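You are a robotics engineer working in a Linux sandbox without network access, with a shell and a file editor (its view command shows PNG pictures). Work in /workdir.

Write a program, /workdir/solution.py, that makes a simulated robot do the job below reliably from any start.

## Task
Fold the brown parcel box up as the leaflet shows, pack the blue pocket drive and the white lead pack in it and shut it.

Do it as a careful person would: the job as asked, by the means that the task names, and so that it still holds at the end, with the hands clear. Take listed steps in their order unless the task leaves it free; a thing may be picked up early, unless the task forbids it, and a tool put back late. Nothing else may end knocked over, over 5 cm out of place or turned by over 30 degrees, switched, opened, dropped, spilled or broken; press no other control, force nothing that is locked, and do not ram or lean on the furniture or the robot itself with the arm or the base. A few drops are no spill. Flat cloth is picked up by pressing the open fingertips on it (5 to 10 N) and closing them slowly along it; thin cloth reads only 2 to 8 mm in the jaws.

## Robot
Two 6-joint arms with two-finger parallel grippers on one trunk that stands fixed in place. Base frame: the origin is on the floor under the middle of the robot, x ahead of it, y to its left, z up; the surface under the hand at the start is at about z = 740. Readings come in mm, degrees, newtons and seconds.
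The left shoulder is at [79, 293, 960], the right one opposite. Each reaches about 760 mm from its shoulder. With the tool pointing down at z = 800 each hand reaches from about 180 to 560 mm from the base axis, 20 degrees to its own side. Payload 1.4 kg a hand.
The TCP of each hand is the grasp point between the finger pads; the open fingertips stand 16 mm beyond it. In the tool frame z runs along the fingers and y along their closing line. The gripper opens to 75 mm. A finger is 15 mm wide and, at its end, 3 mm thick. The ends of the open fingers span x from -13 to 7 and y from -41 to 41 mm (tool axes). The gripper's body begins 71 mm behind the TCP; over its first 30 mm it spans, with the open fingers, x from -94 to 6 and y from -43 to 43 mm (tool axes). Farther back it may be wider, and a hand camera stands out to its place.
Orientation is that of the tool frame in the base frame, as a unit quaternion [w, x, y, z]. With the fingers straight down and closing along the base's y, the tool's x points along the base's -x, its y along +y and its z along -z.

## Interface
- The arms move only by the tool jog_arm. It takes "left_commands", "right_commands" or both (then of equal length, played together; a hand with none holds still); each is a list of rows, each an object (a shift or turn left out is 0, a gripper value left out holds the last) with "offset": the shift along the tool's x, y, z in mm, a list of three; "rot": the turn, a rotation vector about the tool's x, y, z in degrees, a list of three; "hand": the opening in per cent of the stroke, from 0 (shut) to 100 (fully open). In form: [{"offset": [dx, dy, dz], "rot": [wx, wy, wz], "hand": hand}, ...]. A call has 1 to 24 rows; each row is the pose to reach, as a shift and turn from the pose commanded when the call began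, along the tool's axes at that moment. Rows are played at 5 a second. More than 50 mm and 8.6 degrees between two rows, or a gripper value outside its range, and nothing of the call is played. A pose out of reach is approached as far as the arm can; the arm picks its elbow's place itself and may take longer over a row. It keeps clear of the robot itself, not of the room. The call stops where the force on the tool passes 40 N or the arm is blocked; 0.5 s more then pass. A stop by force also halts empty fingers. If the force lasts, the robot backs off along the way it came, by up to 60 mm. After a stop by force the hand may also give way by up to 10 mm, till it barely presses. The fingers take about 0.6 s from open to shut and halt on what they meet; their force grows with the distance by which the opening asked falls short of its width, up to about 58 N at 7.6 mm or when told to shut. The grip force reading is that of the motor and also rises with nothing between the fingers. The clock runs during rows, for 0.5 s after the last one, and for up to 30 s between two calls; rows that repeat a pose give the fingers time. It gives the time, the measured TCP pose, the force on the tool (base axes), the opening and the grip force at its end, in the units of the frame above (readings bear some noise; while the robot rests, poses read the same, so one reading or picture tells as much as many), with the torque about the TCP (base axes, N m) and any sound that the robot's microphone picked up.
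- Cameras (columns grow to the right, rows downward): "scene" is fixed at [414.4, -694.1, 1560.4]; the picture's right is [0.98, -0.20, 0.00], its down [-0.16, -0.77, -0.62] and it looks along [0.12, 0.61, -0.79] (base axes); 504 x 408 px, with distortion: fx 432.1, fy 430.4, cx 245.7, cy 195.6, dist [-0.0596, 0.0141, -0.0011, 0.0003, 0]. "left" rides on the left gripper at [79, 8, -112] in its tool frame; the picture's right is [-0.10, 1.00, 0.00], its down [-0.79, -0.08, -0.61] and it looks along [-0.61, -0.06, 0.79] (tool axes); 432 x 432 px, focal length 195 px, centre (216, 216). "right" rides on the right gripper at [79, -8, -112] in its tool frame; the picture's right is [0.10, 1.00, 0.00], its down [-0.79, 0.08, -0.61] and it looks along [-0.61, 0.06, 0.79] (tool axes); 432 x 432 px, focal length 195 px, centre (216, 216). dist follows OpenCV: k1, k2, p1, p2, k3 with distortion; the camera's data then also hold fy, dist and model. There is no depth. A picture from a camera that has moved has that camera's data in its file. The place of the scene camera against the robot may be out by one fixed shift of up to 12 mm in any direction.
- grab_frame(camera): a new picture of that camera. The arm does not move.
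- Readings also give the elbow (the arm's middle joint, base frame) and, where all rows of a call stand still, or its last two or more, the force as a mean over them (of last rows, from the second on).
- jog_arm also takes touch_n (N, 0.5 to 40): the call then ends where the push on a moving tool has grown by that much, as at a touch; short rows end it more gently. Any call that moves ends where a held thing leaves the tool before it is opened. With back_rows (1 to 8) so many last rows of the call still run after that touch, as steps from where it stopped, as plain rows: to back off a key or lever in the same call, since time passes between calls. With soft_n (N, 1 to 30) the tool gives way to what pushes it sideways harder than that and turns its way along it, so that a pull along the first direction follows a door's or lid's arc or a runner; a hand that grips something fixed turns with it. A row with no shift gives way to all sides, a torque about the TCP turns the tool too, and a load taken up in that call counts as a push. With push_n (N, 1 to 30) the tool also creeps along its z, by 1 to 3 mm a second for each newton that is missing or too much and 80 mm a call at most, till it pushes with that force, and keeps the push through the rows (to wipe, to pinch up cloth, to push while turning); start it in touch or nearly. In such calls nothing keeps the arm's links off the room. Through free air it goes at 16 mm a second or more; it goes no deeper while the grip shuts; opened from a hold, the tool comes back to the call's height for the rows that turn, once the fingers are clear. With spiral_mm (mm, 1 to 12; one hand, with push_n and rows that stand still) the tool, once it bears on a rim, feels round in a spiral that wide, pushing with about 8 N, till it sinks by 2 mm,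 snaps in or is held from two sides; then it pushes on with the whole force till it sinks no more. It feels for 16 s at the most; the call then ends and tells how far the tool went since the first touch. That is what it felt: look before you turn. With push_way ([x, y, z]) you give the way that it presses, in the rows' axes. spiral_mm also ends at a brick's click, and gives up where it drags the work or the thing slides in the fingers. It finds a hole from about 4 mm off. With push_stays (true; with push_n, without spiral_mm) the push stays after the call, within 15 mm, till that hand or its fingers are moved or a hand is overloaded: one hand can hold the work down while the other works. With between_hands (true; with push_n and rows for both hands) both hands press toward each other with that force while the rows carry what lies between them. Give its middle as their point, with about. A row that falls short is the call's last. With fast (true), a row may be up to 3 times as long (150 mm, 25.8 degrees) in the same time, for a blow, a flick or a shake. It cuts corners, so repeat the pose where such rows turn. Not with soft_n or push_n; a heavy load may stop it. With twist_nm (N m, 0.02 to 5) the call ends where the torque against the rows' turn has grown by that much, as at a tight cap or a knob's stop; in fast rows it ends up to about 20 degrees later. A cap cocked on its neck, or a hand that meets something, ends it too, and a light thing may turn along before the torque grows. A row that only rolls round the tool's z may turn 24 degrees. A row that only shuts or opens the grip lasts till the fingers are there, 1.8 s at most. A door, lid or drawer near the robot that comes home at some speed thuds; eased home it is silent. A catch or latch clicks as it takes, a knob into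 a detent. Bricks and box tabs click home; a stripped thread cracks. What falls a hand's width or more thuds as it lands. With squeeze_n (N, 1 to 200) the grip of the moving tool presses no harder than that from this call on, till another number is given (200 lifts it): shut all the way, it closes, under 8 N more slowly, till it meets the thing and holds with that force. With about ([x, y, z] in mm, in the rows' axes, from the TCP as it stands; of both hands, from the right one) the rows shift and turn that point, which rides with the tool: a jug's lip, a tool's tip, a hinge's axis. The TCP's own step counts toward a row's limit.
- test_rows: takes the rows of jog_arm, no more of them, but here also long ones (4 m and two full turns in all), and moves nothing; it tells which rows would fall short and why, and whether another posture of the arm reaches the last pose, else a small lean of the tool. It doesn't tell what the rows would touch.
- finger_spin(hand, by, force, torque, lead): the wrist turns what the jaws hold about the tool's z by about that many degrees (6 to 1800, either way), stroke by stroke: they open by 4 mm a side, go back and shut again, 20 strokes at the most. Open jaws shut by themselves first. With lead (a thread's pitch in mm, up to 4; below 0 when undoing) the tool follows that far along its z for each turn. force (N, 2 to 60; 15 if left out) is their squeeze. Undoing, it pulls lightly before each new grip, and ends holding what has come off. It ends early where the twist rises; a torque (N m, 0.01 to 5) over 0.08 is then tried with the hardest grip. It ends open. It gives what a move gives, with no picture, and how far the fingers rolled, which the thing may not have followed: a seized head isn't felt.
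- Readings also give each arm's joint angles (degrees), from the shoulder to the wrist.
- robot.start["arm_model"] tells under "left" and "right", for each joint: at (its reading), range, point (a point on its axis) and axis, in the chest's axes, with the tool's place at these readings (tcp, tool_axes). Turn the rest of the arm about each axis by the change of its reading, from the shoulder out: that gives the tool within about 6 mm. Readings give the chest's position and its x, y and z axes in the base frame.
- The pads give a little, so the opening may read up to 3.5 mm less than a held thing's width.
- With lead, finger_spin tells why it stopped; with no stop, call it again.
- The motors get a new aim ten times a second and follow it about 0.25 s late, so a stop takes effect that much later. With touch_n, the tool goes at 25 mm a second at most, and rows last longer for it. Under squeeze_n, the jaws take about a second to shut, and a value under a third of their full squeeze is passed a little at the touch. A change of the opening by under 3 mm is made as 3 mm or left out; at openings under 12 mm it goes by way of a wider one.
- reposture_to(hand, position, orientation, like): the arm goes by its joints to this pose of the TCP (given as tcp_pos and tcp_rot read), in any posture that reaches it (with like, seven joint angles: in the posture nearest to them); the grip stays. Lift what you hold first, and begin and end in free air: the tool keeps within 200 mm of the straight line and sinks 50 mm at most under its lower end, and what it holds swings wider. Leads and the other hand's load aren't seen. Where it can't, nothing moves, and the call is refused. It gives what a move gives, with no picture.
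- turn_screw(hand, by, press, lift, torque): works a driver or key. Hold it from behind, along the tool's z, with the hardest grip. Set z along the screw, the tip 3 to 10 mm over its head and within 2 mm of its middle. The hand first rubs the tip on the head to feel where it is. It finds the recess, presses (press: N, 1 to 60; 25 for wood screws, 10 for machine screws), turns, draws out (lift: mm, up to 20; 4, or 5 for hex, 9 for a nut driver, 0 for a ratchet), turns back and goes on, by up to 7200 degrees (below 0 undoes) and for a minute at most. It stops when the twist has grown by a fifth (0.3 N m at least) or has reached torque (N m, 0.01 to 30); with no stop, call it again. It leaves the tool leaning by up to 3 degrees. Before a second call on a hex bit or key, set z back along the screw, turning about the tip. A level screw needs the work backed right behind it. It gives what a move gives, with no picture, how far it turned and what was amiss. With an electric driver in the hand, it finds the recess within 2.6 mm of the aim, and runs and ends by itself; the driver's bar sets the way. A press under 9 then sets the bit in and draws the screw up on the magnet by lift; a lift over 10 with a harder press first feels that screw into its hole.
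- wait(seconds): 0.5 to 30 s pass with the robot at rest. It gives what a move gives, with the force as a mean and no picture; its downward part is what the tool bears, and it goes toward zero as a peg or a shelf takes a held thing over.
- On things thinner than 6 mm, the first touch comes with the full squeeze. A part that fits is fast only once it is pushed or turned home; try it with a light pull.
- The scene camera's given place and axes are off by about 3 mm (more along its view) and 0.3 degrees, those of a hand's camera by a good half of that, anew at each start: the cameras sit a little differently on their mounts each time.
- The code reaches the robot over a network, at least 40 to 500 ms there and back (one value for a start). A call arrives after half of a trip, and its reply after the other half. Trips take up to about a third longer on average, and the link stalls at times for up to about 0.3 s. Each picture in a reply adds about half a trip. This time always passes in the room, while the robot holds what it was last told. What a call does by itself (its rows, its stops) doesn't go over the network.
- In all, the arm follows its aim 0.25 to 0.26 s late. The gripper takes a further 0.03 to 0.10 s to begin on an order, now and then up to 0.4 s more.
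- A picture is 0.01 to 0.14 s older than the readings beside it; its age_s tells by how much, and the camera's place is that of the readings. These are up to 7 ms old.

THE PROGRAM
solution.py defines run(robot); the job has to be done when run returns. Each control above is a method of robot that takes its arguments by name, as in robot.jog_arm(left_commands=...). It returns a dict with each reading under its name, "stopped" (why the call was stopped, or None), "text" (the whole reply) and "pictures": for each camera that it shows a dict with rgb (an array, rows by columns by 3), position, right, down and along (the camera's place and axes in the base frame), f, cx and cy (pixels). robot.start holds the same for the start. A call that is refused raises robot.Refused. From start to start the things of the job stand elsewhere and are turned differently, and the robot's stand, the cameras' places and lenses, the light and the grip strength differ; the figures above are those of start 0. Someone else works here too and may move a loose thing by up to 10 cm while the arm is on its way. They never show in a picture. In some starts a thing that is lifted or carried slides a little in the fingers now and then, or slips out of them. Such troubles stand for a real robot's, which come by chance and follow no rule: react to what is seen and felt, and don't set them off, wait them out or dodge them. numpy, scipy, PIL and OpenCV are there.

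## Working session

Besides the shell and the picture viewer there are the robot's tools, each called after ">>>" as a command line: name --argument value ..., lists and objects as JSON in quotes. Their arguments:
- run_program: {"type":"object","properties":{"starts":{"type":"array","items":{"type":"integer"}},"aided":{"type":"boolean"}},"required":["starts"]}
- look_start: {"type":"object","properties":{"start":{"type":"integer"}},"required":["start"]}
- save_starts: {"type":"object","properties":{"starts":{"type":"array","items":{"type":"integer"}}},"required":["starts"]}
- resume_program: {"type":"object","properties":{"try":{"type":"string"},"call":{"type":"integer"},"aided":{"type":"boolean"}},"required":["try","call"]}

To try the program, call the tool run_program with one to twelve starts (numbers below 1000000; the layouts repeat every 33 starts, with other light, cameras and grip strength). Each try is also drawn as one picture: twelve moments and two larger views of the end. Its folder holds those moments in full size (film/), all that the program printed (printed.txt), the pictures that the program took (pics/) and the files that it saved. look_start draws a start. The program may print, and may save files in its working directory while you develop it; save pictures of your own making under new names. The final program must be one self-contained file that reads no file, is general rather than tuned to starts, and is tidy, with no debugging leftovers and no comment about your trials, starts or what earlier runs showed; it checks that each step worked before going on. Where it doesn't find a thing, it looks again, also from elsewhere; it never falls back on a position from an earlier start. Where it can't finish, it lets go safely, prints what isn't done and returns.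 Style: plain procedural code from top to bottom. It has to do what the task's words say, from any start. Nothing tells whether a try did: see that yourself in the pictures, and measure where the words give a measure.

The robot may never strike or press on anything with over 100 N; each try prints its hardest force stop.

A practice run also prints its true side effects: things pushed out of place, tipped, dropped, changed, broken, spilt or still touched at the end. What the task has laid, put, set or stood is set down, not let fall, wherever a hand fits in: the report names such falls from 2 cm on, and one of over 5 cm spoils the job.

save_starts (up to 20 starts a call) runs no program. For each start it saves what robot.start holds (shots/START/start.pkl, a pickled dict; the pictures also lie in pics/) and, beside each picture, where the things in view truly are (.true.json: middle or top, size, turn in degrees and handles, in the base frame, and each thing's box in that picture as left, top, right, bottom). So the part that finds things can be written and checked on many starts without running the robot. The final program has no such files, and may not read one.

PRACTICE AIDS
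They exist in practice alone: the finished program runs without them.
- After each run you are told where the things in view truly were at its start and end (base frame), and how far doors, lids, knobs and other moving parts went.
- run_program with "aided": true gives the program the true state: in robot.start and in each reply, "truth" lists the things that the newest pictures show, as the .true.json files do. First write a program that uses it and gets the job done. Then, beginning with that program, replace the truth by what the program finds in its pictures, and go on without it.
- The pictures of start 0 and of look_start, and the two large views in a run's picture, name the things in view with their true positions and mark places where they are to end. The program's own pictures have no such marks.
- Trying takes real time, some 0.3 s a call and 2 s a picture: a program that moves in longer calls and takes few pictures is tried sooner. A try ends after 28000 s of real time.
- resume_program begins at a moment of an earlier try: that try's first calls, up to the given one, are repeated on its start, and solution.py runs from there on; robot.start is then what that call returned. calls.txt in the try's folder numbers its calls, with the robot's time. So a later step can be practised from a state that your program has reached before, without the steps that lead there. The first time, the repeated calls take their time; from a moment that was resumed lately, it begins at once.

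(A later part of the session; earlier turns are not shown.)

```bash
cd /workdir; cat f/f_place.py; cat f/h_items.py
```

```text
# ---------------------------------------------------------------- where the box has to lie

def gap_to(item, points):
    """How far points in the room are from the item, seen from above."""
    return (np.abs(at(inv(pose_of(item)), points)[..., :2]) - item['half']).max(-1)


def swept_points(job):
    """Points of the box and of the hands during a job (hand: waypoints), in the box's frame."""
    points = [points_of(S['box'])]
    for path in job.values():
        for waypoint in path[::3] + path[-1:]:
            tips = [(0, s * (waypoint['jaws'] / 2 + 5), TIP) for s in MARK]
            points.append(at(waypoint['pose'], np.vstack([TOOL_CORNERS, tips])))
    return np.vstack(points)


def path_margins(places, hand, path):
    """For each place of the box, the hand's least margin of reach along the waypoints."""
    flip = S['box']['flip']
    poses = np.array([point['pose'] for point in path[::3] + path[-1:]]) @ np.diag([1, flip, 1, 1])
    return reach_margin(hand, on_table(places, flip)[:, None] @ poses).min(1)


def job_margins(places, job, items):
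    """For each place of the box, the least margin of a job: in reach, in room, and in table under what is pressed."""
    box = S['box']
    B = on_table(places, box['flip'])
    points = swept_points(job)
    spots = spread_over(B, points)
    pressed = [point['point'] for path in job.values() for point in path if point['push'][2] < -7]
    margins = [(charted('room', spots) + 0.3 * points[:, 2] - 6).min(1) / 3,
               (charted('footing', spread_over(B, np.array([NONE, 70 * Y]))).min(1) - 45) / 3]
    margins += [(gap_to(item, spots[:, points[:, 2] < 30]) - 8).min(1) / 3 for item in items if not item['floor']]
    if pressed:
        margins.append(charted('footing', spread_over(B, np.array(pressed))).min(1) / 3 - 2)
    margins += [path_margins(places, hand, path) for hand, path in job.items()]
    if len(job) > 1:
        margins.append(15 - np.abs(wrapped(places[:, 2] - 90 - 90 * box['flip'])))
    return np.min(margins, 0)


def place_distance(places, place):
    return np.hypot(np.linalg.norm(places[:, :2] - place[:2], axis=1), 3 * wrapped(places[:, 2] - place[2]))


def square_places(swing):
    return lattice(range(300, 530, 8), range(-300, 110, 12), 90 + 90 * S['box']['flip'] + around(swing, 6))


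def choose_home(jobs):
    """The place that best suits all the jobs for two hands; one that is clear of the items if there is such."""
    places = square_places(6)
    places = places[np.abs(places[:, 1]) < 140]
    cost = 0.012 * place_distance(places, np.array([390, -80, 90 + 90 * S['box']['flip']]))
    for items in (S['items'], []):
        margins = np.array([job_margins(places, job, items) for job in jobs])
        best = (np.minimum(margins, 5).mean(0) + np.minimum(margins.min(0), 5) - cost).argmax()
        if margins[:, best].min() > 3:
            break
    S['home'] = places[best]


def drag(options, shift, leeway):
    """Presses with the best of the options (hand, waypoint in the room) and slides what lies under the fingers."""
    def worth(option):
        hand, start = option
        trailing = (at(start['pose'], WRIST_IN_TOOL) - start['point']) @ unit(shift)
        ends = [start, beside(start, shift), beside(start, 70 * Z)]
        poses = np.array([end['pose'] for end in ends])
        return min(reach_margin(hand, poses).min(), 6, trailing + 25, (clearance(hand, poses).min() + leeway) / 6,
                   charted('footing', np.array([end['point'] for end in ends])).min() / 6)

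    hand, start = max(options, key=worth)
    if worth((hand, start)) < 0:
        return None
    park(other(hand))
    rise(hand, free_height())
    travel(hand, beside(start, 70 * Z))
    follow_in_room({hand: [beside(start, z * Z) for z in (10, 2)]}, 20)
    path = [beside(start, 2 * Z)] * 2 + [beside(start, shift + 2 * Z)]
    follow_in_room({hand: path}, 12, push_n=5, push_way=(start['pose'][:3, :3].T @ -Z).tolist())
    rise(hand, 70)
    return hand


def drag_blank(place):
    B, shift = pose_of(S['box']), np.array([*(place - S['box']['place'])[:2], 0])
    options = [(hand, touch(at(B, (x, y, CARD)), tool_axes(side * B[:3, 1], lean), jaws=OPEN))
               for lean in (0, 20) for x in (0, -35, 35) for y in (40, 0, 110, 190, -50)
               for hand in HANDS[::-1] for side in MARK]
    for share in (1, 0.7, 0.4):
        hand = drag(options, 1.3 * share * shift + 18 * unit(shift), 24)
        if hand:
            S['box']['place'] = S['box']['place'] + share * shift
            return hand
    raise Failed('the blank cannot be reached')


def wall_pinches():
    """The ways to take a raised side wall: the hand, its pinch, and its open jaws round the wall."""
    options = []
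    for lean, y, s, out in lattice((0, 20), (0, -25, 25), (1, -1), (1, -1)):
        angle, pinch = S['box']['angles']['side' + MARK[s]], touch((s * HALF_X, y, 27), tool_axes(out * Y, lean))
        options += [(hand, pinch, beside(pinch, (30 * s * cos(angle), 0, 0), 38)) for hand in HANDS[::-1] if angle > 40]
    return options


def in_one_go(places):
    """Whether a hand can carry the box to each place without changing its grip."""
    possible = np.zeros(len(places), bool)
    for hand, _, over in wall_pinches():
        path = [over, beside(over, 60 * Z)]
        if path_margins(S['box']['place'][None], hand, path)[0] > 1:
            possible[~possible] = path_margins(places[~possible], hand, path) > 1
    return possible


def carry_box(place):
    """Pinches a raised side wall and slides the box by it as far toward the place as the arm reaches."""
    box, options = S['box'], []
    change = np.append((place - box['place'])[:2], wrapped(place[2] - box['place'][2]))
    for share in (1, 0.7, 0.4):
        poses = on_table(box['place'] + np.outer(np.linspace(0, share, 8), change), box['flip'])
        for hand, pinch, over in wall_pinches():
            path = [moved(B, beside(pinch, 2 * Z)) for B in poses]
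            ends = [[moved(B, beside(over, z * Z)) for z in (60, 0)] for B in poses[[0, -1]]]
            margin = reach_margin(hand, np.array([point['pose'] for point in path + ends[0] + ends[1]])).min()
            options.append((min(margin, 4) + 3 * share, margin, hand, share, path, ends))
    _, margin, hand, share, path, ends = max(options, key=lambda option: option[0])
    if margin < 0:
        raise Failed('the box cannot be reached')
    park(other(hand))
    rise(hand, free_height())
    travel(hand, beside(ends[0][0], Z * (free_height() - 100)))
    follow_in_room({hand: ends[0]}, 25)
    follow_in_room({hand: [beside(path[0], -2 * Z)]}, 10, 2, squeeze_n=200)
    follow_in_room({hand: path + [beside(path[-1], -2 * Z)]}, 20)
    box['place'] = box['place'] + share * change
    follow_in_room({hand: [beside(path[-1], -2 * Z, 8), ends[1][1], ends[1][1], ends[1][0]]}, 25)
    return hand


def ready_for(jobs, spare=1.5):
    """Moves the box, if need be, to where one of these jobs can be done, and gives that job's number."""
    box = S['box']
    for moves in range(6):
        here = [job_margins(box['place'][None], job, S['items'])[0] for job in jobs]
        if max(here) >= spare:
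            break
        walls = max(box['angles']['side+'], box['angles']['side-']) > 40
        places = square_places(42) if walls else lattice(range(290, 530, 8), range(-340, 110, 12), box['place'][2:])
        margins = np.max([job_margins(places, job, S['items']) for job in jobs], 0)
        cost = 0.012 * place_distance(places, S['home']) + 0.006 * place_distance(places, box['place']) - 8 * in_one_go(places)
        best = (np.minimum(margins, spare + 4.5) + 2 * np.minimum(margins, spare + 1) - cost).argmax()
        if margins[best] < max(here) + 1 or moves == 5 or moves and place_distance(places, box['place'])[best] < 9:
            break
        hand = carry_box(places[best]) if walls else drag_blank(places[best])
        look_at_box({hand: 90 * outward(hand)[1]})
    if max(here) < -3:
        raise Failed('there is no place where the hands reach the box')
    return int(np.minimum(here, spare + 0.5).argmax())


def outward(hand):
    """The way from the box to that hand's side of it, in the box's frame."""
    return Y if hand == S['back hand'] else -Y
# ---------------------------------------------------------------- the items

def grip_on(item, side, lean):
    """The waypoint that takes the item across its width, in the item's frame."""
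    return touch((0, 4 * side, item['floor'] + 5 + lean / 10), tool_axes(side * Y, lean), jaws=2 * item['half'][0] + 16)


def choose_grip(item):
    """The best margin of reach, with the hand, the camera's side and the lean that give it."""
    box, options = at(pose_of(S['box']), points_of(S['box'])), []
    for lean in (20, 28, 10, 3):
        for hand in HANDS:
            for side in MARK:
                grip = moved(pose_of(item), grip_on(item, side, lean))
                poses = np.array([beside(grip, z * Z)['pose'] for z in (0, 80)])
                room = np.linalg.norm(spread_over(poses, TOOL_CORNERS)[..., None, :] - box, axis=-1).min() - 30
                margin = min(reach_margin(hand, poses).min(), clearance(hand, poses).min() + 2, max(room / 3, 2.5), 5)
                options.append((margin, hand, side, lean))
    return max(options, key=lambda option: option[0])


def follow_item(item, view):
    """Updates the item's place from the view, if it fits; the item may lie on the table or on the card."""
    view = dict(view, table=view['table'] + view['card'])
    for reach in (16, 120):
        trial = dict(item)
        search_place([view], trial, reach, reach / 2)
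        if fit_outline([view], trial, (8, 4, 3))[0] > 0.75:
            item['place'] = trial['place']
            return True
    return False


def look_at_item(item):
    hand = min(HANDS, key=lambda hand: np.linalg.norm(arm_base(hand)[:2] - item['place'][:2]) - 100 * SIDE[hand])
    park(other(hand))
    view = view_from(hand, pose_of(item)[:3, 3] + 20 * SIDE[hand] * Y, SIDE[hand] * Y, free_height())
    if not follow_item(item, view):
        find_item(item)


def pull_nearer(item):
    """Lays a fingertip on an item that no grip reaches and draws it toward the middle of the left arm's range."""
    top = pose_of(item)[:3, 3] + item['thick'] * Z
    back = unit((arm_base('left') - top) * (1, 1, 0))
    options = [('left', touch(top, turn(np.cross(Z, back), tilt) @ tool_axes(turn(Z, swing) @ back)))
               for tilt in (30, 40, 50, 60, 15, 0, -15) for swing in (90, -90)]
    others = np.vstack([at(pose_of(thing), points_of(thing)) for thing in [S['box']] + S['items'] if thing is not item])
    spare = np.minimum(gap_to(item, others) - 1, 8)
    for most, y in lattice((130, 90, 60, 40), (230, 300, 160, 90)):
        shift = np.array([380, y, top[2]]) - top
        shift *= min(most / np.linalg.norm(shift), 1)
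        free = all((gap_to(item, others - t * shift) > spare).all() for t in np.linspace(0, 1, 8))
        if free and np.linalg.norm(shift) > 30 and drag(options, shift, 2):
            item['place'] = item['place'] + 0.9 * shift
            return look_at_item(item)
    raise Failed(f"the {item['name']} cannot be reached")


def within_reach(item):
    for _ in range(4):
        if choose_grip(item)[0] > 2:
            break
        look_at_item(item)
        if choose_grip(item)[0] <= 2:
            pull_nearer(item)
    return choose_grip(item)[1:]


def take(item, hand, side, lean):
    """Comes over the item, looks where it lies now, and takes it."""
    grip = grip_on(item, side, lean)
    park(other(hand))
    for _ in range(3):
        aim = pose_of(item)
        over = moved(aim, beside(grip, 80 * Z, OPEN))
        rise(hand, free_height())
        travel(hand, above(hand, over, free_height()))
        follow_in_room({hand: [over]})
        if not follow_item(item, shoot(hand)):
            find_item(item)
            raise Failed(f"the {item['name']} lay elsewhere")
        if apart(aim, pose_of(item))[0] < 15:
            break
    grip = moved(pose_of(item), grip)
    if reach_margin(hand, grip['pose']) < 0:
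        raise Failed(f"the {item['name']} lay out of that grip's reach")
    follow_in_room({hand: [beside(grip, z * Z) for z in (60, 35, 35, 15, 4, 0)]}, 30)
    follow_in_room({hand: [dict(grip, jaws=0)] * 6}, squeeze_n=25)
    if not -6 < S['reply'][hand + '_finger_gap'] - 2 * item['half'][0] < 3:
        raise Failed(f"the {item['name']} is not rightly in the fingers")


def item_way(item, hand, grip, goal):
    """Waypoints that carry the gripped item to just over the goal, level, and no higher than what it passes needs."""
    start = pose_of(item)
    spin = bearing(*(goal[:3, :3] @ start[:3, :3].T)[1::-1, 0])
    shares = np.linspace(0, 1, int(np.linalg.norm(goal[:2, 3] - start[:2, 3]) / 20) + 6)
    ways = [[frame(np.append((start + t * (goal - start))[:2, 3], TABLE), turn(Z, t * angle) @ start[:3, :3]) for t in shares]
            for angle in (spin, spin - 360 * np.sign(spin))]
    way = max(ways, key=lambda way: reach_margin(hand, np.array([frame(60 * Z) @ T @ grip['pose'] for T in way])).min())
    first, last = clearance(hand, np.array([start, goal]) @ grip['pose'])
    for k, T in enumerate(way):
        T[:3, 3] += sidestep(hand, T @ grip['pose'], min(first + 2 * k, last + 2 * (len(way) - 1 - k), 3))
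    own = np.vstack([points_of(item) * (1, 1, 0), at(grip['pose'], TOOL_CORNERS) - 20 * Z])
    others = np.vstack([at(pose_of(thing), points_of(thing)) + thing['thick'] / 2 * Z
                        for thing in [S['box']] + S['items'] if thing is not item])
    heights = []
    for T in way:
        offsets = others - at(T, own)[:, None]
        heights.append(max([18.0, *(offsets[np.linalg.norm(offsets[..., :2], axis=-1) < 35, 2] + 12)]))
    heights = [max(heights[max(k - 1, 0):k + 2]) for k in range(len(way))]
    return [moved(frame(z * Z) @ T, dict(grip, jaws=0, push=1.5 * Z)) for T, z in zip(way, heights)]


def move_item(item, hand, side, lean, goal):
    """Takes the item and sets it down with its underside's middle at the goal (a frame in the room)."""
    take(item, hand, side, lean)
    grip = grip_on(item, side, lean)
    way = item_way(item, hand, grip, goal)
    end = moved(goal @ frame(-item['floor'] * Z), dict(grip, jaws=0))
    height = way[-1]['point'][2] - end['point'][2]
    S['carrying'] = True
    follow_in_room({hand: way + [beside(end, height * Z)]}, 25)
    if S['reply'][hand + '_finger_gap'] < item['thick'] / 2:
        forget_trail(hand)
        raise Failed(f"the {item['name']} slipped out of the fingers")
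    follow_in_room({hand: [beside(end, 8 * Z), beside(end, 3 * Z), end, dict(end, push=-2 * Z)]}, 15)
    S['carrying'] = False
    jaws = 2 * item['half'][0] + 7
    follow_in_room({hand: [beside(end, z * Z, jaws) for z in (0, 0, 0, 0, 15, 30, 85)]})
    item['place'] = np.array([*goal[:2, 3], bearing(goal[1, 0], goal[0, 0])])


def set_aside(item, zone):
    """Moves an item that lies in the zone of the work (points in the room) to the nearest free spot outside it."""
    def done():
        return gap_to(item, zone).min() > 14

    def act():
        hand, side, lean = within_reach(item)
        if done():
            return
        places = lattice(range(230, 600, 15), range(60, 440, 15), range(0, 360, 15))
        frames, grip = on_table(places), grip_on(item, side, lean)
        spots = spread_over(frames, points_of(item) * (1.4, 1.1, 0))
        margins = [reach_margin(hand, frame(z * Z) @ frames @ grip['pose']) for z in (0, 80)]
        margins += [charted('footing', spots).min(1) / 2, clearance(hand, frames @ grip['pose'])]
        margins += [(gap_to(rest, spots).min(1) - 15) / 3 for rest in S['items'] if rest is not item]
        busy = np.vstack([zone, at(pose_of(S['box']), points_of(S['box']))])
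        margins.append([((np.abs(at(inv(T), busy)[:, :2]) - item['half']).max(1).min() - 20) / 3 for T in frames])
        best = (np.minimum(np.min(margins, 0), 7) - 0.004 * place_distance(places, item['place'])).argmax()
        move_item(item, hand, side, lean, frames[best])

    until(f"Setting the {item['name']} aside", done, act, 4)


def berth(item, s):
    """Where the item is let down in the box: along that side wall, tipped so that the finger clears the wall."""
    return frame((s * (62 - item['half'][0]), 4, CARD + item['half'][0] * sin(8)), turn(Y, -8 * s))


def packed(item):
    corners = at(inv(pose_of(S['box'])) @ pose_of(item), item['points'])
    return np.abs(corners[:, 0]).max() < 73 and -62 < corners[:, 1].min() and corners[:, 1].max() < 72


def pack_item(item, s):
    box, tried = S['box'], []

    def done():
        if tried:
            hand = tried[-1]
            view = view_of_box(hand, 40 * outward(hand)[1])
            follow_box([view], {}, 16)
            if not follow_item(item, view):
                find_item(item)
            item['floor'] = CARD * (np.abs(at(inv(pose_of(box)), pose_of(item)[:3, 3])[:2]).max() < HALF_Y)
        return packed(item)

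    def act():
        hand, side, lean = within_reach(item)
        inside = berth(item, s) @ frame(R=turn(Z, 0 if side * outward(hand)[1] > 0 else 180))
        end = moved(inside, grip_on(item, side, lean))
        ready_for([{hand: [beside(end, 70 * Z), end]}])
        tried.append(hand)
        move_item(item, hand, side, lean, pose_of(box) @ inside @ np.diag([box['flip'], 1, 1, 1]))
        item['floor'] = CARD

    until(f"Packing the {item['name']}", done, act, 5)
```

```bash
cd /workdir; cat f/b_things.py f/c_vision.py f/d_motion.py
```

```text
# ---------------------------------------------------------------- the things

# The blank in its own frame: x across, y from the front wall to the lid, z up from the table.
CARD, HALF_X, HALF_Y, WALL, EAR_Y = 3.0, 84.0, 81.6, 49.0, 78.3
STRIP, INNER, LID, FLAP, WING_X, WING = 6.7, 46.7, 152.9, 40.0, 79.4, 40.6
MARK = {1: '+', -1: '-'}


def both_halves(half):
    return half + [(-x, y) for x, y in half[::-1]]


def blank_panels():
    """name: (parent, point on the crease, crease axis, outline), parents first."""
    panels = {
        'base': (None, None, None, both_halves([(84, -81.6), (84, 81.6)])),
        'front': ('base', (0, -81.6), -X, both_halves([(84, -130.6), (84, -81.6)])),
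        'top': ('front', (0, -130.6), -X, both_halves([(81, -137.3), (81, -130.6)])),
        'inner': ('top', (0, -137.3), -X, both_halves([(28.3, -184), (31.3, -187), (60.8, -187), (63.8, -184),
                                                       (78.1, -184), (81, -137.3)])),
        'back': ('base', (0, 81.6), X, both_halves([(84, 81.6), (84, 130.6)])),
        'lid': ('back', (0, 130.6), X, both_halves([(79.4, 130.6), (79.4, 283.5)])),
        'flap': ('lid', (0, 283.5), X, both_halves([(75, 283.5), (62, 323.5)])),
    }
    for s, mark in MARK.items():
        shapes = {
            'side': ('base', (84, 0), -s * Y, [(84, -78.3), (133, -78.3), (133, 78.3), (84, 78.3)]),
            'front ear': ('side' + mark, (0, -78.3), -X, [(87.4, -137.8), (120.5, -137.8), (131.1, -119.8),
                                                          (131.1, -78.3), (87.4, -78.3)]),
            'back ear': ('side' + mark, (0, 78.3), X, [(87.4, 78.3), (131.1, 78.3), (131.1, 115.3), (120.8, 134.5),
                                                       (87.4, 134.5)]),
            'wing': ('lid', (79.4, 0), -s * Y, [(79.4, 137), (92, 141.6), (103.3, 152.7), (120, 179.5), (120, 261),
                                                (79.4, 277)]),
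        }
        for name, (parent, point, axis, outline) in shapes.items():
            panels[name + mark] = (parent, (s * point[0], point[1]), axis, [(s * x, y) for x, y in outline[::s]])
    return panels


def new_thing(name, colour, thick, panels, holes=()):
    """A thing made of flat panels, with points along their edges and a chart of them at 2 pixels a mm."""
    owner, points, normals = [], [], []
    chart = np.full((1400, 1400), 255, np.uint8)
    outlines = [(k, k, panel[3]) for k, panel in enumerate(panels.values())] + [(0, 255, hole) for hole in holes]
    for k, ink, outline in outlines:
        corners = np.array([(x, y, 0.0) for x, y in outline])
        cv2.fillPoly(chart, [np.round(corners[:, :2] * 2 + 700).astype(np.int32)], ink)
        for a, b in zip(corners, np.roll(corners, -1, 0)):
            n = int(np.linalg.norm(b - a) / 4 + 0.3)
            owner += [k] * n
            points += [a + (b - a) * (i + 0.5) / n for i in range(n)]
            normals += [np.cross(unit(b - a), Z)] * n
    return dict(name=name, colour=colour, thick=thick, panels=panels, chart=chart, owner=np.array(owner),
                points=np.array(points), normals=np.array(normals), place=None, flip=1.0, floor=0.0,
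                angles={part: 0.0 for part in list(panels)[1:]})


def new_box():
    slots = [[(s * x, y) for x, y in [(28.4, -78.2), (28.4, -72.5), (63.6, -72.5), (63.6, -78.2)][::s]] for s in MARK]
    return new_thing('box', 'card', CARD, blank_panels(), slots)


def new_item(name, colour, length, width, height):
    outline = both_halves([(width / 2, -length / 2), (width / 2, length / 2)])
    return dict(new_thing(name, colour, height, {'body': (None, None, None, outline)}), half=np.array([width, length]) / 2)


def pose_of(thing):
    return on_table(thing['place'], thing['flip'])


def panel_frames(thing, angles):
    """The frames of the panels' mid-planes in the thing's frame, for crease angles in degrees (0 is flat)."""
    frames = {}
    for name, (parent, point, axis, _) in thing['panels'].items():
        if parent is None:
            frames[name] = frame(Z * (thing['floor'] + thing['thick'] / 2))
        else:
            R, p = turn(axis, angles[name]), np.array([*point, 0.0])
            frames[name] = frames[parent] @ frame(p - R @ p, R)
    return np.array(list(frames.values()))


def placed(frames, owner, points):
    return dot(frames[owner, :3, :3], points[:, None]) + frames[owner, :3, 3]


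def points_of(thing):
    """Points all over the thing as it is folded now, in its own frame."""
    points = placed(panel_frames(thing, thing['angles']), thing['owner'], thing['points'])
    return np.vstack([points[::5]] + [points[thing['owner'] == k].mean(0) for k in range(len(thing['panels']))])


def cast(thing, frames, eye, rays, panels):
    """Depth and number of the first face of these panels that each ray meets; -1 where it meets none."""
    depth, face = np.full(len(rays), np.inf), np.full(len(rays), -1)
    for k in panels:
        start, way = at(inv(frames[k]), eye), rays @ frames[k, :3, :3]
        for level in (-thing['thick'] / 2, thing['thick'] / 2):
            t = (level - start[2]) / (way[:, 2] + 1e-9)
            cell = np.clip((start[:2] + t[:, None] * way[:, :2]) * 2 + 700.5, 0, 1399).astype(int)
            met = (t > 0) & (t < depth) & (thing['chart'][cell[:, 1], cell[:, 0]] == k)
            depth[met], face[met] = t[met], k
    return depth, face
# ---------------------------------------------------------------- seeing

def new_view(picture):
    """A picture with its camera's pose and a mask for each colour, told apart from the table's own hue."""
    rgb = picture['rgb'].astype(np.float32)
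    light = np.log(cv2.GaussianBlur(rgb, (0, 0), 0.7) + 4)
    red, blue, bright = light[..., 0] - light[..., 1], light[..., 2] - light[..., 1], light[..., 1]
    top = (red < -0.25) & (np.abs(blue) < 0.25) & (bright > 4)
    usual = [np.median(part[top]) for part in (red, blue, bright)] if top.sum() > 500 else (-0.36, 0.0, 4.8)
    red, blue, bright = red - usual[0], blue - usual[1], bright - usual[2]
    white = (np.abs(red - 0.33) < 0.17) & (np.abs(blue) < 0.18) & (bright > 0.15)
    green = (blue < -0.17) & (red < 0.3) & (bright > -0.3)
    drive = ((blue > 0.22) & (red < 0.35) & (bright > -1.5)).astype(np.uint8)
    for patch in cv2.findContours(drive, cv2.RETR_EXTERNAL, cv2.CHAIN_APPROX_SIMPLE)[0]:
        cv2.fillConvexPoly(drive, cv2.convexHull(patch), 1)
    shade = np.clip(-bright, 0.2, 1.2)
    brown = (red > 0.42) & (blue < -0.14) & (red - blue > 0.64) & (bright > -1.35)
    orange = (red > 0.6 + 0.16 * shade) | (blue < -0.4 - 0.35 * shade)
    masks = dict(table=(np.abs(red) < 0.16) & (np.abs(blue) < 0.16) & (bright > -1.1),
                 card=brown & ~orange, floor=brown & (red > 0.8),
                 blue=drive, white=(white | green) & (drive == 0))
    u, _, vt = np.linalg.svd(np.column_stack([picture['right'], picture['down'], picture['along']]))
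    lens = {key: picture[key] for key in ('f', 'fy', 'cx', 'cy', 'dist') if key in picture}
    return dict(lens, rgb=rgb, bright=bright, pose=frame(picture['position'], u @ vt),
                **{name: mask.astype(np.float32) for name, mask in masks.items()})


def pixels(view, points):
    """Pixel places of points given in the camera's frame."""
    depth = np.maximum(points[..., 2], 1.0)
    x, y = points[..., 0] / depth, points[..., 1] / depth
    if 'dist' in view:
        k1, k2, p1, p2, k3 = view['dist']
        r = np.minimum(x * x + y * y, 1.5)
        g = 1 + k1 * r + k2 * r**2 + k3 * r**3
        x, y = x * g + 2 * p1 * x * y + p2 * (r + 2 * x * x), y * g + p1 * (r + 2 * y * y) + 2 * p2 * x * y
    return np.stack([view['f'] * x + view['cx'], view.get('fy', view['f']) * y + view['cy']], -1)


def sample(image, uv):
    """The image's values at rows of pixel places; 0 outside it."""
    if uv.size == 0:
        return np.zeros(uv.shape[:-1] + image.shape[2:], np.float32)
    uv = np.clip(uv, -9, 9999).astype(np.float32)
    return cv2.remap(image, uv[..., 0], uv[..., 1], cv2.INTER_LINEAR, borderMode=cv2.BORDER_CONSTANT)


CELL = 4.0
CORNER = np.array([60.0, -840.0])
CELLS = (220, 360)


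def top_view(views, colour, height=0.0):
    """Which cells of the table show that colour in one of the views."""
    cells = CORNER + CELL * lattice(range(CELLS[0]), range(CELLS[1]))
    points = np.column_stack([cells, np.full(len(cells), TABLE + height)]).reshape(*CELLS, 3)
    return np.max([sample(view[colour], pixels(view, at(inv(view['pose']), points))) for view in views], 0)


def find_anywhere(views, thing):
    """The place where the flat thing's shape best matches its colour, seen from above, and how well (to 1)."""
    own, table = top_view(views, thing['colour'], thing['thick']), top_view(views, 'table', thing['thick'])
    offsets = lattice(*[around(360 if thing['angles'] else 80, CELL)] * 2)
    size, best = int(np.sqrt(len(offsets))), (-np.inf, None)
    for heading in range(0, 360 if thing['angles'] else 180, 5):
        cell = np.clip(offsets @ turn(Z, heading)[:2, :2] * 2 + 700, 0, 1399).astype(int)
        shape = (thing['chart'][cell[:, 1], cell[:, 0]] < 255).astype(np.float32).reshape(size, size)
        ring = cv2.dilate(shape, np.ones((9, 9))) - shape
        shape, ring = shape / shape.sum(), ring / ring.sum()
        score = (cv2.filter2D(own, -1, shape - ring, borderType=cv2.BORDER_CONSTANT)
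                 + cv2.filter2D(table, -1, ring - shape, borderType=cv2.BORDER_CONSTANT)) / 2
        peak = np.unravel_index(score.argmax(), CELLS)
        if score[peak] > best[0]:
            best = (score[peak], np.array([*(CORNER + CELL * np.array(peak)), heading]))
    return best[1], best[0]


def outline_in(view, thing, V, frames):
    """The edge points with nothing of the thing behind them: which, where on their panels, pixels and normals."""
    def seen(points):
        return pixels(view, at(V, placed(frames, thing['owner'], points)))

    points, normals = thing['points'], thing['normals']
    middle = seen(points)
    across = unit((seen(points + np.cross(Z, normals)) - middle)[:, ::-1] * (1, -1))
    across *= np.sign(dot(seen(points + normals) - middle, across))[:, None]
    points = points + np.outer(np.sign(dot(seen(points + Z) - middle, across)), Z) * thing['thick'] / 2
    uv, ahead = seen(points), at(V, placed(frames, thing['owner'], points))
    beside = ahead + np.pad(across, ((0, 0), (0, 1))) * ahead[:, 2:] * 2.5 / view['f']
    clear = cast(thing, frames, inv(V)[:3, 3], beside @ V[:3, :3], range(len(frames)))[1] < 0
    keep = clear & (ahead[:, 2] > 20) & (uv > 6).all(1) & (uv < np.array(view['bright'].shape[::-1]) - 7).all(1)
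    return np.nonzero(keep)[0], points[keep], uv[keep], across[keep]


def edges_near(view, colour, uv, across, reach):
    """How many pixels off each point that colour gives way to the background, and whether it does at all."""
    steps = np.arange(-reach - 3, reach + 3.01, 0.5)
    line = uv[:, None] + steps[:, None] * across[:, None]
    own, rgb = sample(view[colour], line), sample(view['rgb'], line)
    beyond = 1 - own if colour == 'card' and reach < 6 else sample(view['table'], line)
    inside = np.maximum(own[:, :-12], own[:, 2:-10])
    outside = np.maximum(beyond[:, 12:], beyond[:, 10:-2])
    hue = rgb - rgb.mean(-1, keepdims=True)
    change = np.linalg.norm(hue[:, 4:-8] - hue[:, 8:-4], axis=-1)
    score = change * (inside > 0.6) * (outside > 0.6) * (1 - 0.5 * np.abs(steps[6:-6]) / reach)
    best, rows = score.argmax(1), np.arange(len(uv))
    window = hue[rows[:, None], best[:, None] + np.arange(13)]
    first, last = window[:, :3].mean(1, keepdims=True), window[:, -3:].mean(1, keepdims=True)
    share = np.clip(dot(window - last, first - last) / (dot(first - last, first - last) + 1e-6), 0, 1)
    return steps[best] + (share.sum(1) - 0.5) / 2, score[rows, best] > 3


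def search_place(views, thing, reach, swing):
    """Shifts the thing to where its outline best parts its colour from the table's, in ever finer steps."""
    frames = panel_frames(thing, thing['angles'])
    while reach > 4:
        step = max(reach / 8, 2.0)
        shifts = lattice(around(reach, step), around(reach, step), around(swing, max(swing / 6, 0.7)))
        poses = on_table(thing['place'] + shifts, thing['flip'])
        score = -np.linalg.norm(shifts * (1, 1, 3), axis=1) / reach
        for view in views:
            which = outline_in(view, thing, inv(view['pose']) @ pose_of(thing), frames)[0][::2]
            V = inv(view['pose']) @ poses
            for side in (1, -1):
                points = thing['points'][which] + side * (step + 1) * thing['normals'][which]
                ahead = placed(frames, thing['owner'][which], points) @ V[:, :3, :3].transpose(0, 2, 1) + V[:, None, :3, 3]
                score += side * sample(view['table'] + view['floor'] - view[thing['colour']], pixels(view, ahead)).sum(1)
        thing['place'] = thing['place'] + shifts[score.argmax()]
        reach, swing = reach / 5, swing / 4


def search_crease(views, box, name, low, high):
    """Sets a crease to the angle that best explains where card is seen and how its faces are shaded."""
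    names = list(box['panels'])
    moving = [names.index(name)]
    moving += [k for k in range(len(names)) if box['panels'][names[k]][0] == name]
    moving += [k for k in range(len(names)) if box['panels'][names[k]][0] in [names[m] for m in moving[1:]]]
    angles, step = np.linspace(low, high, min(21, int(high - low) + 2), retstep=True)
    choices = [panel_frames(box, {**box['angles'], name: angle}) for angle in angles]
    cost = 0.01 * (angles - box['angles'][name])**2
    for view in views:
        row, column = np.nonzero((view['card'] + view['table'] + view['floor'])[::2, ::2])
        card, bright = view['card'][::2, ::2][row, column] > 0, view['bright'][::2, ::2][row, column]
        C = inv(pose_of(box)) @ view['pose']
        rays = np.column_stack([2 * column - view['cx'], 2 * row - view['cy'], 0 * row + view['f']]) @ C[:3, :3].T
        near = np.max([cast(box, frames, C[:3, 3], rays, moving)[1] for frames in choices[::2]], 0) >= 0
        rays, card, bright = rays[near], card[near], bright[near]
        behind, fixed = cast(box, choices[0], C[:3, 3], rays, set(range(len(names))) - set(moving))
        for i, frames in enumerate(choices):
            depth, face = cast(box, frames, C[:3, 3], rays, moving)
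            face = np.where(depth < behind, face, fixed) + 1
            shade = np.bincount(face, bright * card) / (np.bincount(face, card) + 1e-6)
            unlike = np.minimum(((bright - shade[face]) / 0.4)**2, 0.7)
            cost[i] += np.where(card == (face > 0), unlike * card, 1.0).sum()
    box['angles'][name] = angles[cost.argmin()]
    if step > 1.5:
        search_crease(views, box, name, box['angles'][name] - step, box['angles'][name] + step)


def fit_outline(views, thing, reaches, loose=None, place_spread=20.0, camera_spread=(0.12, 0.6)):
    """Fits the thing's place, the loose creases (name: spread) and the cameras' errors to the edges in the views.

    Gives the share of the outline that lies where it should, the thing's pose in each camera, and the slopes."""
    names = list(loose or {})
    n = 3 + len(names)
    spread = np.concatenate([np.array([1, 1, 0.4]) * place_spread, [loose[name] for name in names],
                             np.tile(np.repeat(camera_spread, 3), len(views))])
    place, angles = thing['place'], thing['angles']

    def state(x):
        x = x * spread
        B = on_table(place + x[:3], thing['flip'])
        bent = {**angles, **{name: angles[name] + change for name, change in zip(names, x[3:n])}}
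        cameras = [frame(e[3:], turn(e[:3])) @ inv(view['pose']) @ B for view, e in zip(views, x[n:].reshape(-1, 6))]
        return place + x[:3], bent, panel_frames(thing, bent), cameras

    def misfit(x):
        _, _, frames, cameras = state(x)
        errors = [dot(pixels(view, at(V, placed(frames, owner, points))) - found, across)
                  for view, V, (owner, points, found, across) in zip(views, cameras, matches)]
        errors = np.concatenate(errors) / soft
        return np.concatenate([np.sign(errors) * np.sqrt(np.log1p(errors**2)) * soft, x * 0.7])

    x = np.zeros(len(spread))
    for reach in reaches:
        _, _, frames, cameras = state(x)
        matches, soft, right, wrong = [], max(reach / 5, 0.7), 0, 0
        for view, V in zip(views, cameras):
            which, points, uv, across = outline_in(view, thing, V, frames)
            off, found = edges_near(view, thing['colour'], uv, across, reach)
            matches.append((thing['owner'][which][found], points[found], (uv + off[:, None] * across)[found], across[found]))
            beside = uv[:, None] + np.array([[-3.0], [3.0]]) * across[:, None]
            astray = (sample(view['table'], beside)[:, 0] > 0.5) | (sample(view[thing['colour']], beside)[:, 1] > 0.5)
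            right, wrong = right + (found & (np.abs(off) < 2)).sum(), wrong + (astray & ~found).sum()
        result = least_squares(misfit, x, max_nfev=5)
        x = result.x
    thing['place'], thing['angles'], _, cameras = state(x)
    return right / (right + wrong + 5), cameras, result.jac / spread
# ---------------------------------------------------------------- moving

def call(name, **arguments):
    try:
        reply = getattr(S['robot'], name)(**arguments)
    except S['robot'].Refused as refusal:
        raise Failed(f'a call was refused ({refusal})')
    if name != 'grab_frame':
        S['reply'] = reply
    S['clicks'] += str(reply.get('heard', '')).count('click')
    return reply


def reachable(hand, T):
    q, stretch = joints_for(hand, T)
    return T if stretch > 0 and (LOW < q).all() and (q < HIGH).all() else chain(hand, np.clip(q, LOW, HIGH))[2]


def play(moves, mm=40.0, rest=1, **options):
    """Runs the hands through their lists of (commanded pose, jaws) together, in rows of mm at the most."""
    rows = {hand: [(S['command'][hand], S['jaws'][hand])] for hand in moves}
    for i in range(max(map(len, moves.values())) + rest):
        legs = {hand: (rows[hand][-1], path[min(i, len(path) - 1)]) for hand, path in moves.items()}
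        n = int(max(max(np.divide(apart(a[0], b[0]), (mm, 8.2))) for a, b in legs.values())) + 1
        for hand, (a, b) in legs.items():
            rows[hand] += [(reachable(hand, blend(a[0], b[0], t)), a[1] + t * (b[1] - a[1])) for t in np.arange(1, n + 1) / n]
    rows = {hand: path[1:] for hand, path in rows.items()}
    while all(rows.values()):
        for hand, path in rows.items():
            steps = [(inv(S['command'][hand]) @ T, jaws) for T, jaws in path[:24]]
            options[hand + '_commands'] = [dict(offset=D[:3, 3].tolist(), rot=turn_vector(D[:3, :3]).tolist(),
                                                hand=float(np.clip(100 * jaws / OPEN, 0, 100))) for D, jaws in steps]
        reply = call('jog_arm', **options)
        stop = reply['stopped'] or ''
        short = max([0.0] + [float(n) + 1 for n in re.findall(r'short by ([\d.]+) mm', reply['text'])])
        row = re.search(r'row (\d+)', stop) or re.search(r'as far as the arm can: row (\d+)', reply['text'])
        done = int(row.group(1)) if row else len(steps)
        S['trail'].append({hand: [(S['command'][hand], S['jaws'][hand])] + path[:max(done - 2, 0) if stop or short else done]
                           for hand, path in rows.items()})
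        for hand, path in rows.items():
            S['command'][hand], S['jaws'][hand] = path[done - 1]
            if stop or short > 10:
                S['command'][hand] = read_pose(reply, hand)
            if stop or short or 'push_n' in options:
                S['adrift'].add(hand)
            rows[hand] = path[done:] or (path[-1:] if stop else [])
        if short > 10:
            for hand in rows:
                anchor(hand)
            raise Failed('a pose was out of reach')
        if stop and 'left the tool' not in stop:
            S['stops'] += 1
            raise Failed(stop)
        if stop and S['carrying']:
            S['trail'] = []
            raise Failed(stop)
        if stop or short and all(rows.values()):
            return play(rows, mm, 0, **options)


def follow(paths, mm=40.0, rest=1, **options):
    """Runs the hands through waypoints given in the box's frame."""
    B = pose_of(S['box'])
    follow_in_room({hand: [moved(B, point) for point in path] for hand, path in paths.items()}, mm, rest, **options)


def follow_in_room(paths, mm=40.0, rest=1, **options):
    play({hand: [(command_for(hand, point), point['jaws']) for point in path] for hand, path in paths.items()},
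         mm, rest, **options)


def anchor(hand):
    """Rows count from the commanded pose, which pushes and stops alter: in free air, sets it anew."""
    reply = S['reply']
    distance, angle = apart(read_pose(reply, hand), S['command'][hand])
    if hand in S['adrift'] or distance > 5 or angle > 1.5:
        T = S['command'][hand] = reachable(hand, read_pose(reply, hand))
        S['adrift'].discard(hand)
        with suppress(Failed):
            call('reposture_to', hand=hand, position=T[:3, 3].tolist(), like=list(reply[hand + '_joint angles']),
                 orientation=np.roll(Rotation.from_matrix(T[:3, :3]).as_quat(), 1).tolist())


def forget_trail(hand):
    for moves in S['trail']:
        moves.pop(hand, None)


def travel(hand, waypoint):
    """Goes through free air to a waypoint in the room: by the joints, not sinking and not swinging out on the way."""
    for _ in range(2):
        forget_trail(hand)
        anchor(hand)
        ends = [S['command'][hand], command_for(hand, waypoint)]
        if max(apart(*ends)) < 0.5 and S['jaws'][hand] == waypoint['jaws']:
            return
        start, end = (joints_for(hand, T)[0] for T in ends)
        n = int(max(np.abs(end - start).max() / 6, apart(*ends)[0] / 40)) + 2
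        poses = [chain(hand, q)[2] for q in np.linspace(start, end, n)]
        first, last = clearance(hand, np.array(ends))
        for k, T in enumerate(poses):
            T[2, 3] = max(T[2, 3], np.interp(k, (0, n - 1), (ends[0][2, 3], ends[1][2, 3])))
            T[:3, 3] += sidestep(hand, T, min(first + 4 * k, last + 4 * (n - 1 - k), 4))
        play({hand: [(T, waypoint['jaws']) for T in poses[1:]]}, 49)
    forget_trail(hand)


def go_to(hand, waypoint):
    travel(hand, moved(pose_of(S['box']), waypoint))


def hand_now(hand):
    """The waypoint at which the hand stands."""
    T = true_pose(hand, read_pose(S['reply'], hand), S['fit'][hand])
    return touch(at(T, (-3, 0, TIP)), T[:3, :3], jaws=S['jaws'][hand])


def above(hand, waypoint, height):
    """The waypoint at that height: straight up, or a little toward the shoulder where the arm is stretched."""
    climb, inward = TABLE + height - waypoint['point'][2], unit((arm_base(hand) - waypoint['point']) * (1, 1, 0))
    tops = [beside(waypoint, climb * Z + shift * inward) for shift in (0, 15, 30, 60, 90)]
    return tops[np.minimum(reach_margin(hand, np.array([top['pose'] for top in tops])), 1).argmax()]


def rise(hand, height):
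    here = hand_now(hand)
    if here['point'][2] < TABLE + height - 5:
        follow_in_room({hand: [above(hand, here, height)]}, 30)


def free_height():
    """A height at which a hand passes over all of the box."""
    return max(110.0, points_of(S['box'])[:, 2].max() + 40)


def park(hand):
    spot = touch((300, 410 * SIDE[hand] - 30, TABLE + 190), tool_axes((-1, SIDE[hand], 0)), jaws=OPEN)
    if np.linalg.norm(hand_now(hand)['point'] - spot['point']) > 30:
        rise(hand, min(free_height(), 190))
        travel(hand, spot)


def other(hand):
    return HANDS[hand == 'left']


def back_off():
    """After a step went wrong: the hands go back the way they came, till they are in free air again."""
    S['carrying'] = False
    for moves in [moves for moves in S['trail'][::-1] if moves]:
        with suppress(Failed):
            play({hand: rows[::-1] for hand, rows in moves.items()}, 49, 0)
    S['trail'] = []


def until(what, done, act, tries):
    """Acts and looks again till the step is seen to be done."""
    for left in range(tries, -1, -1):
        try:
            S['trail'] = []
            if done():
                return
            if left:
                act()
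        except Failed as trouble:
            print(f'{what}: {trouble}.')
            back_off()
    raise Failed(what + ' did not work')
```

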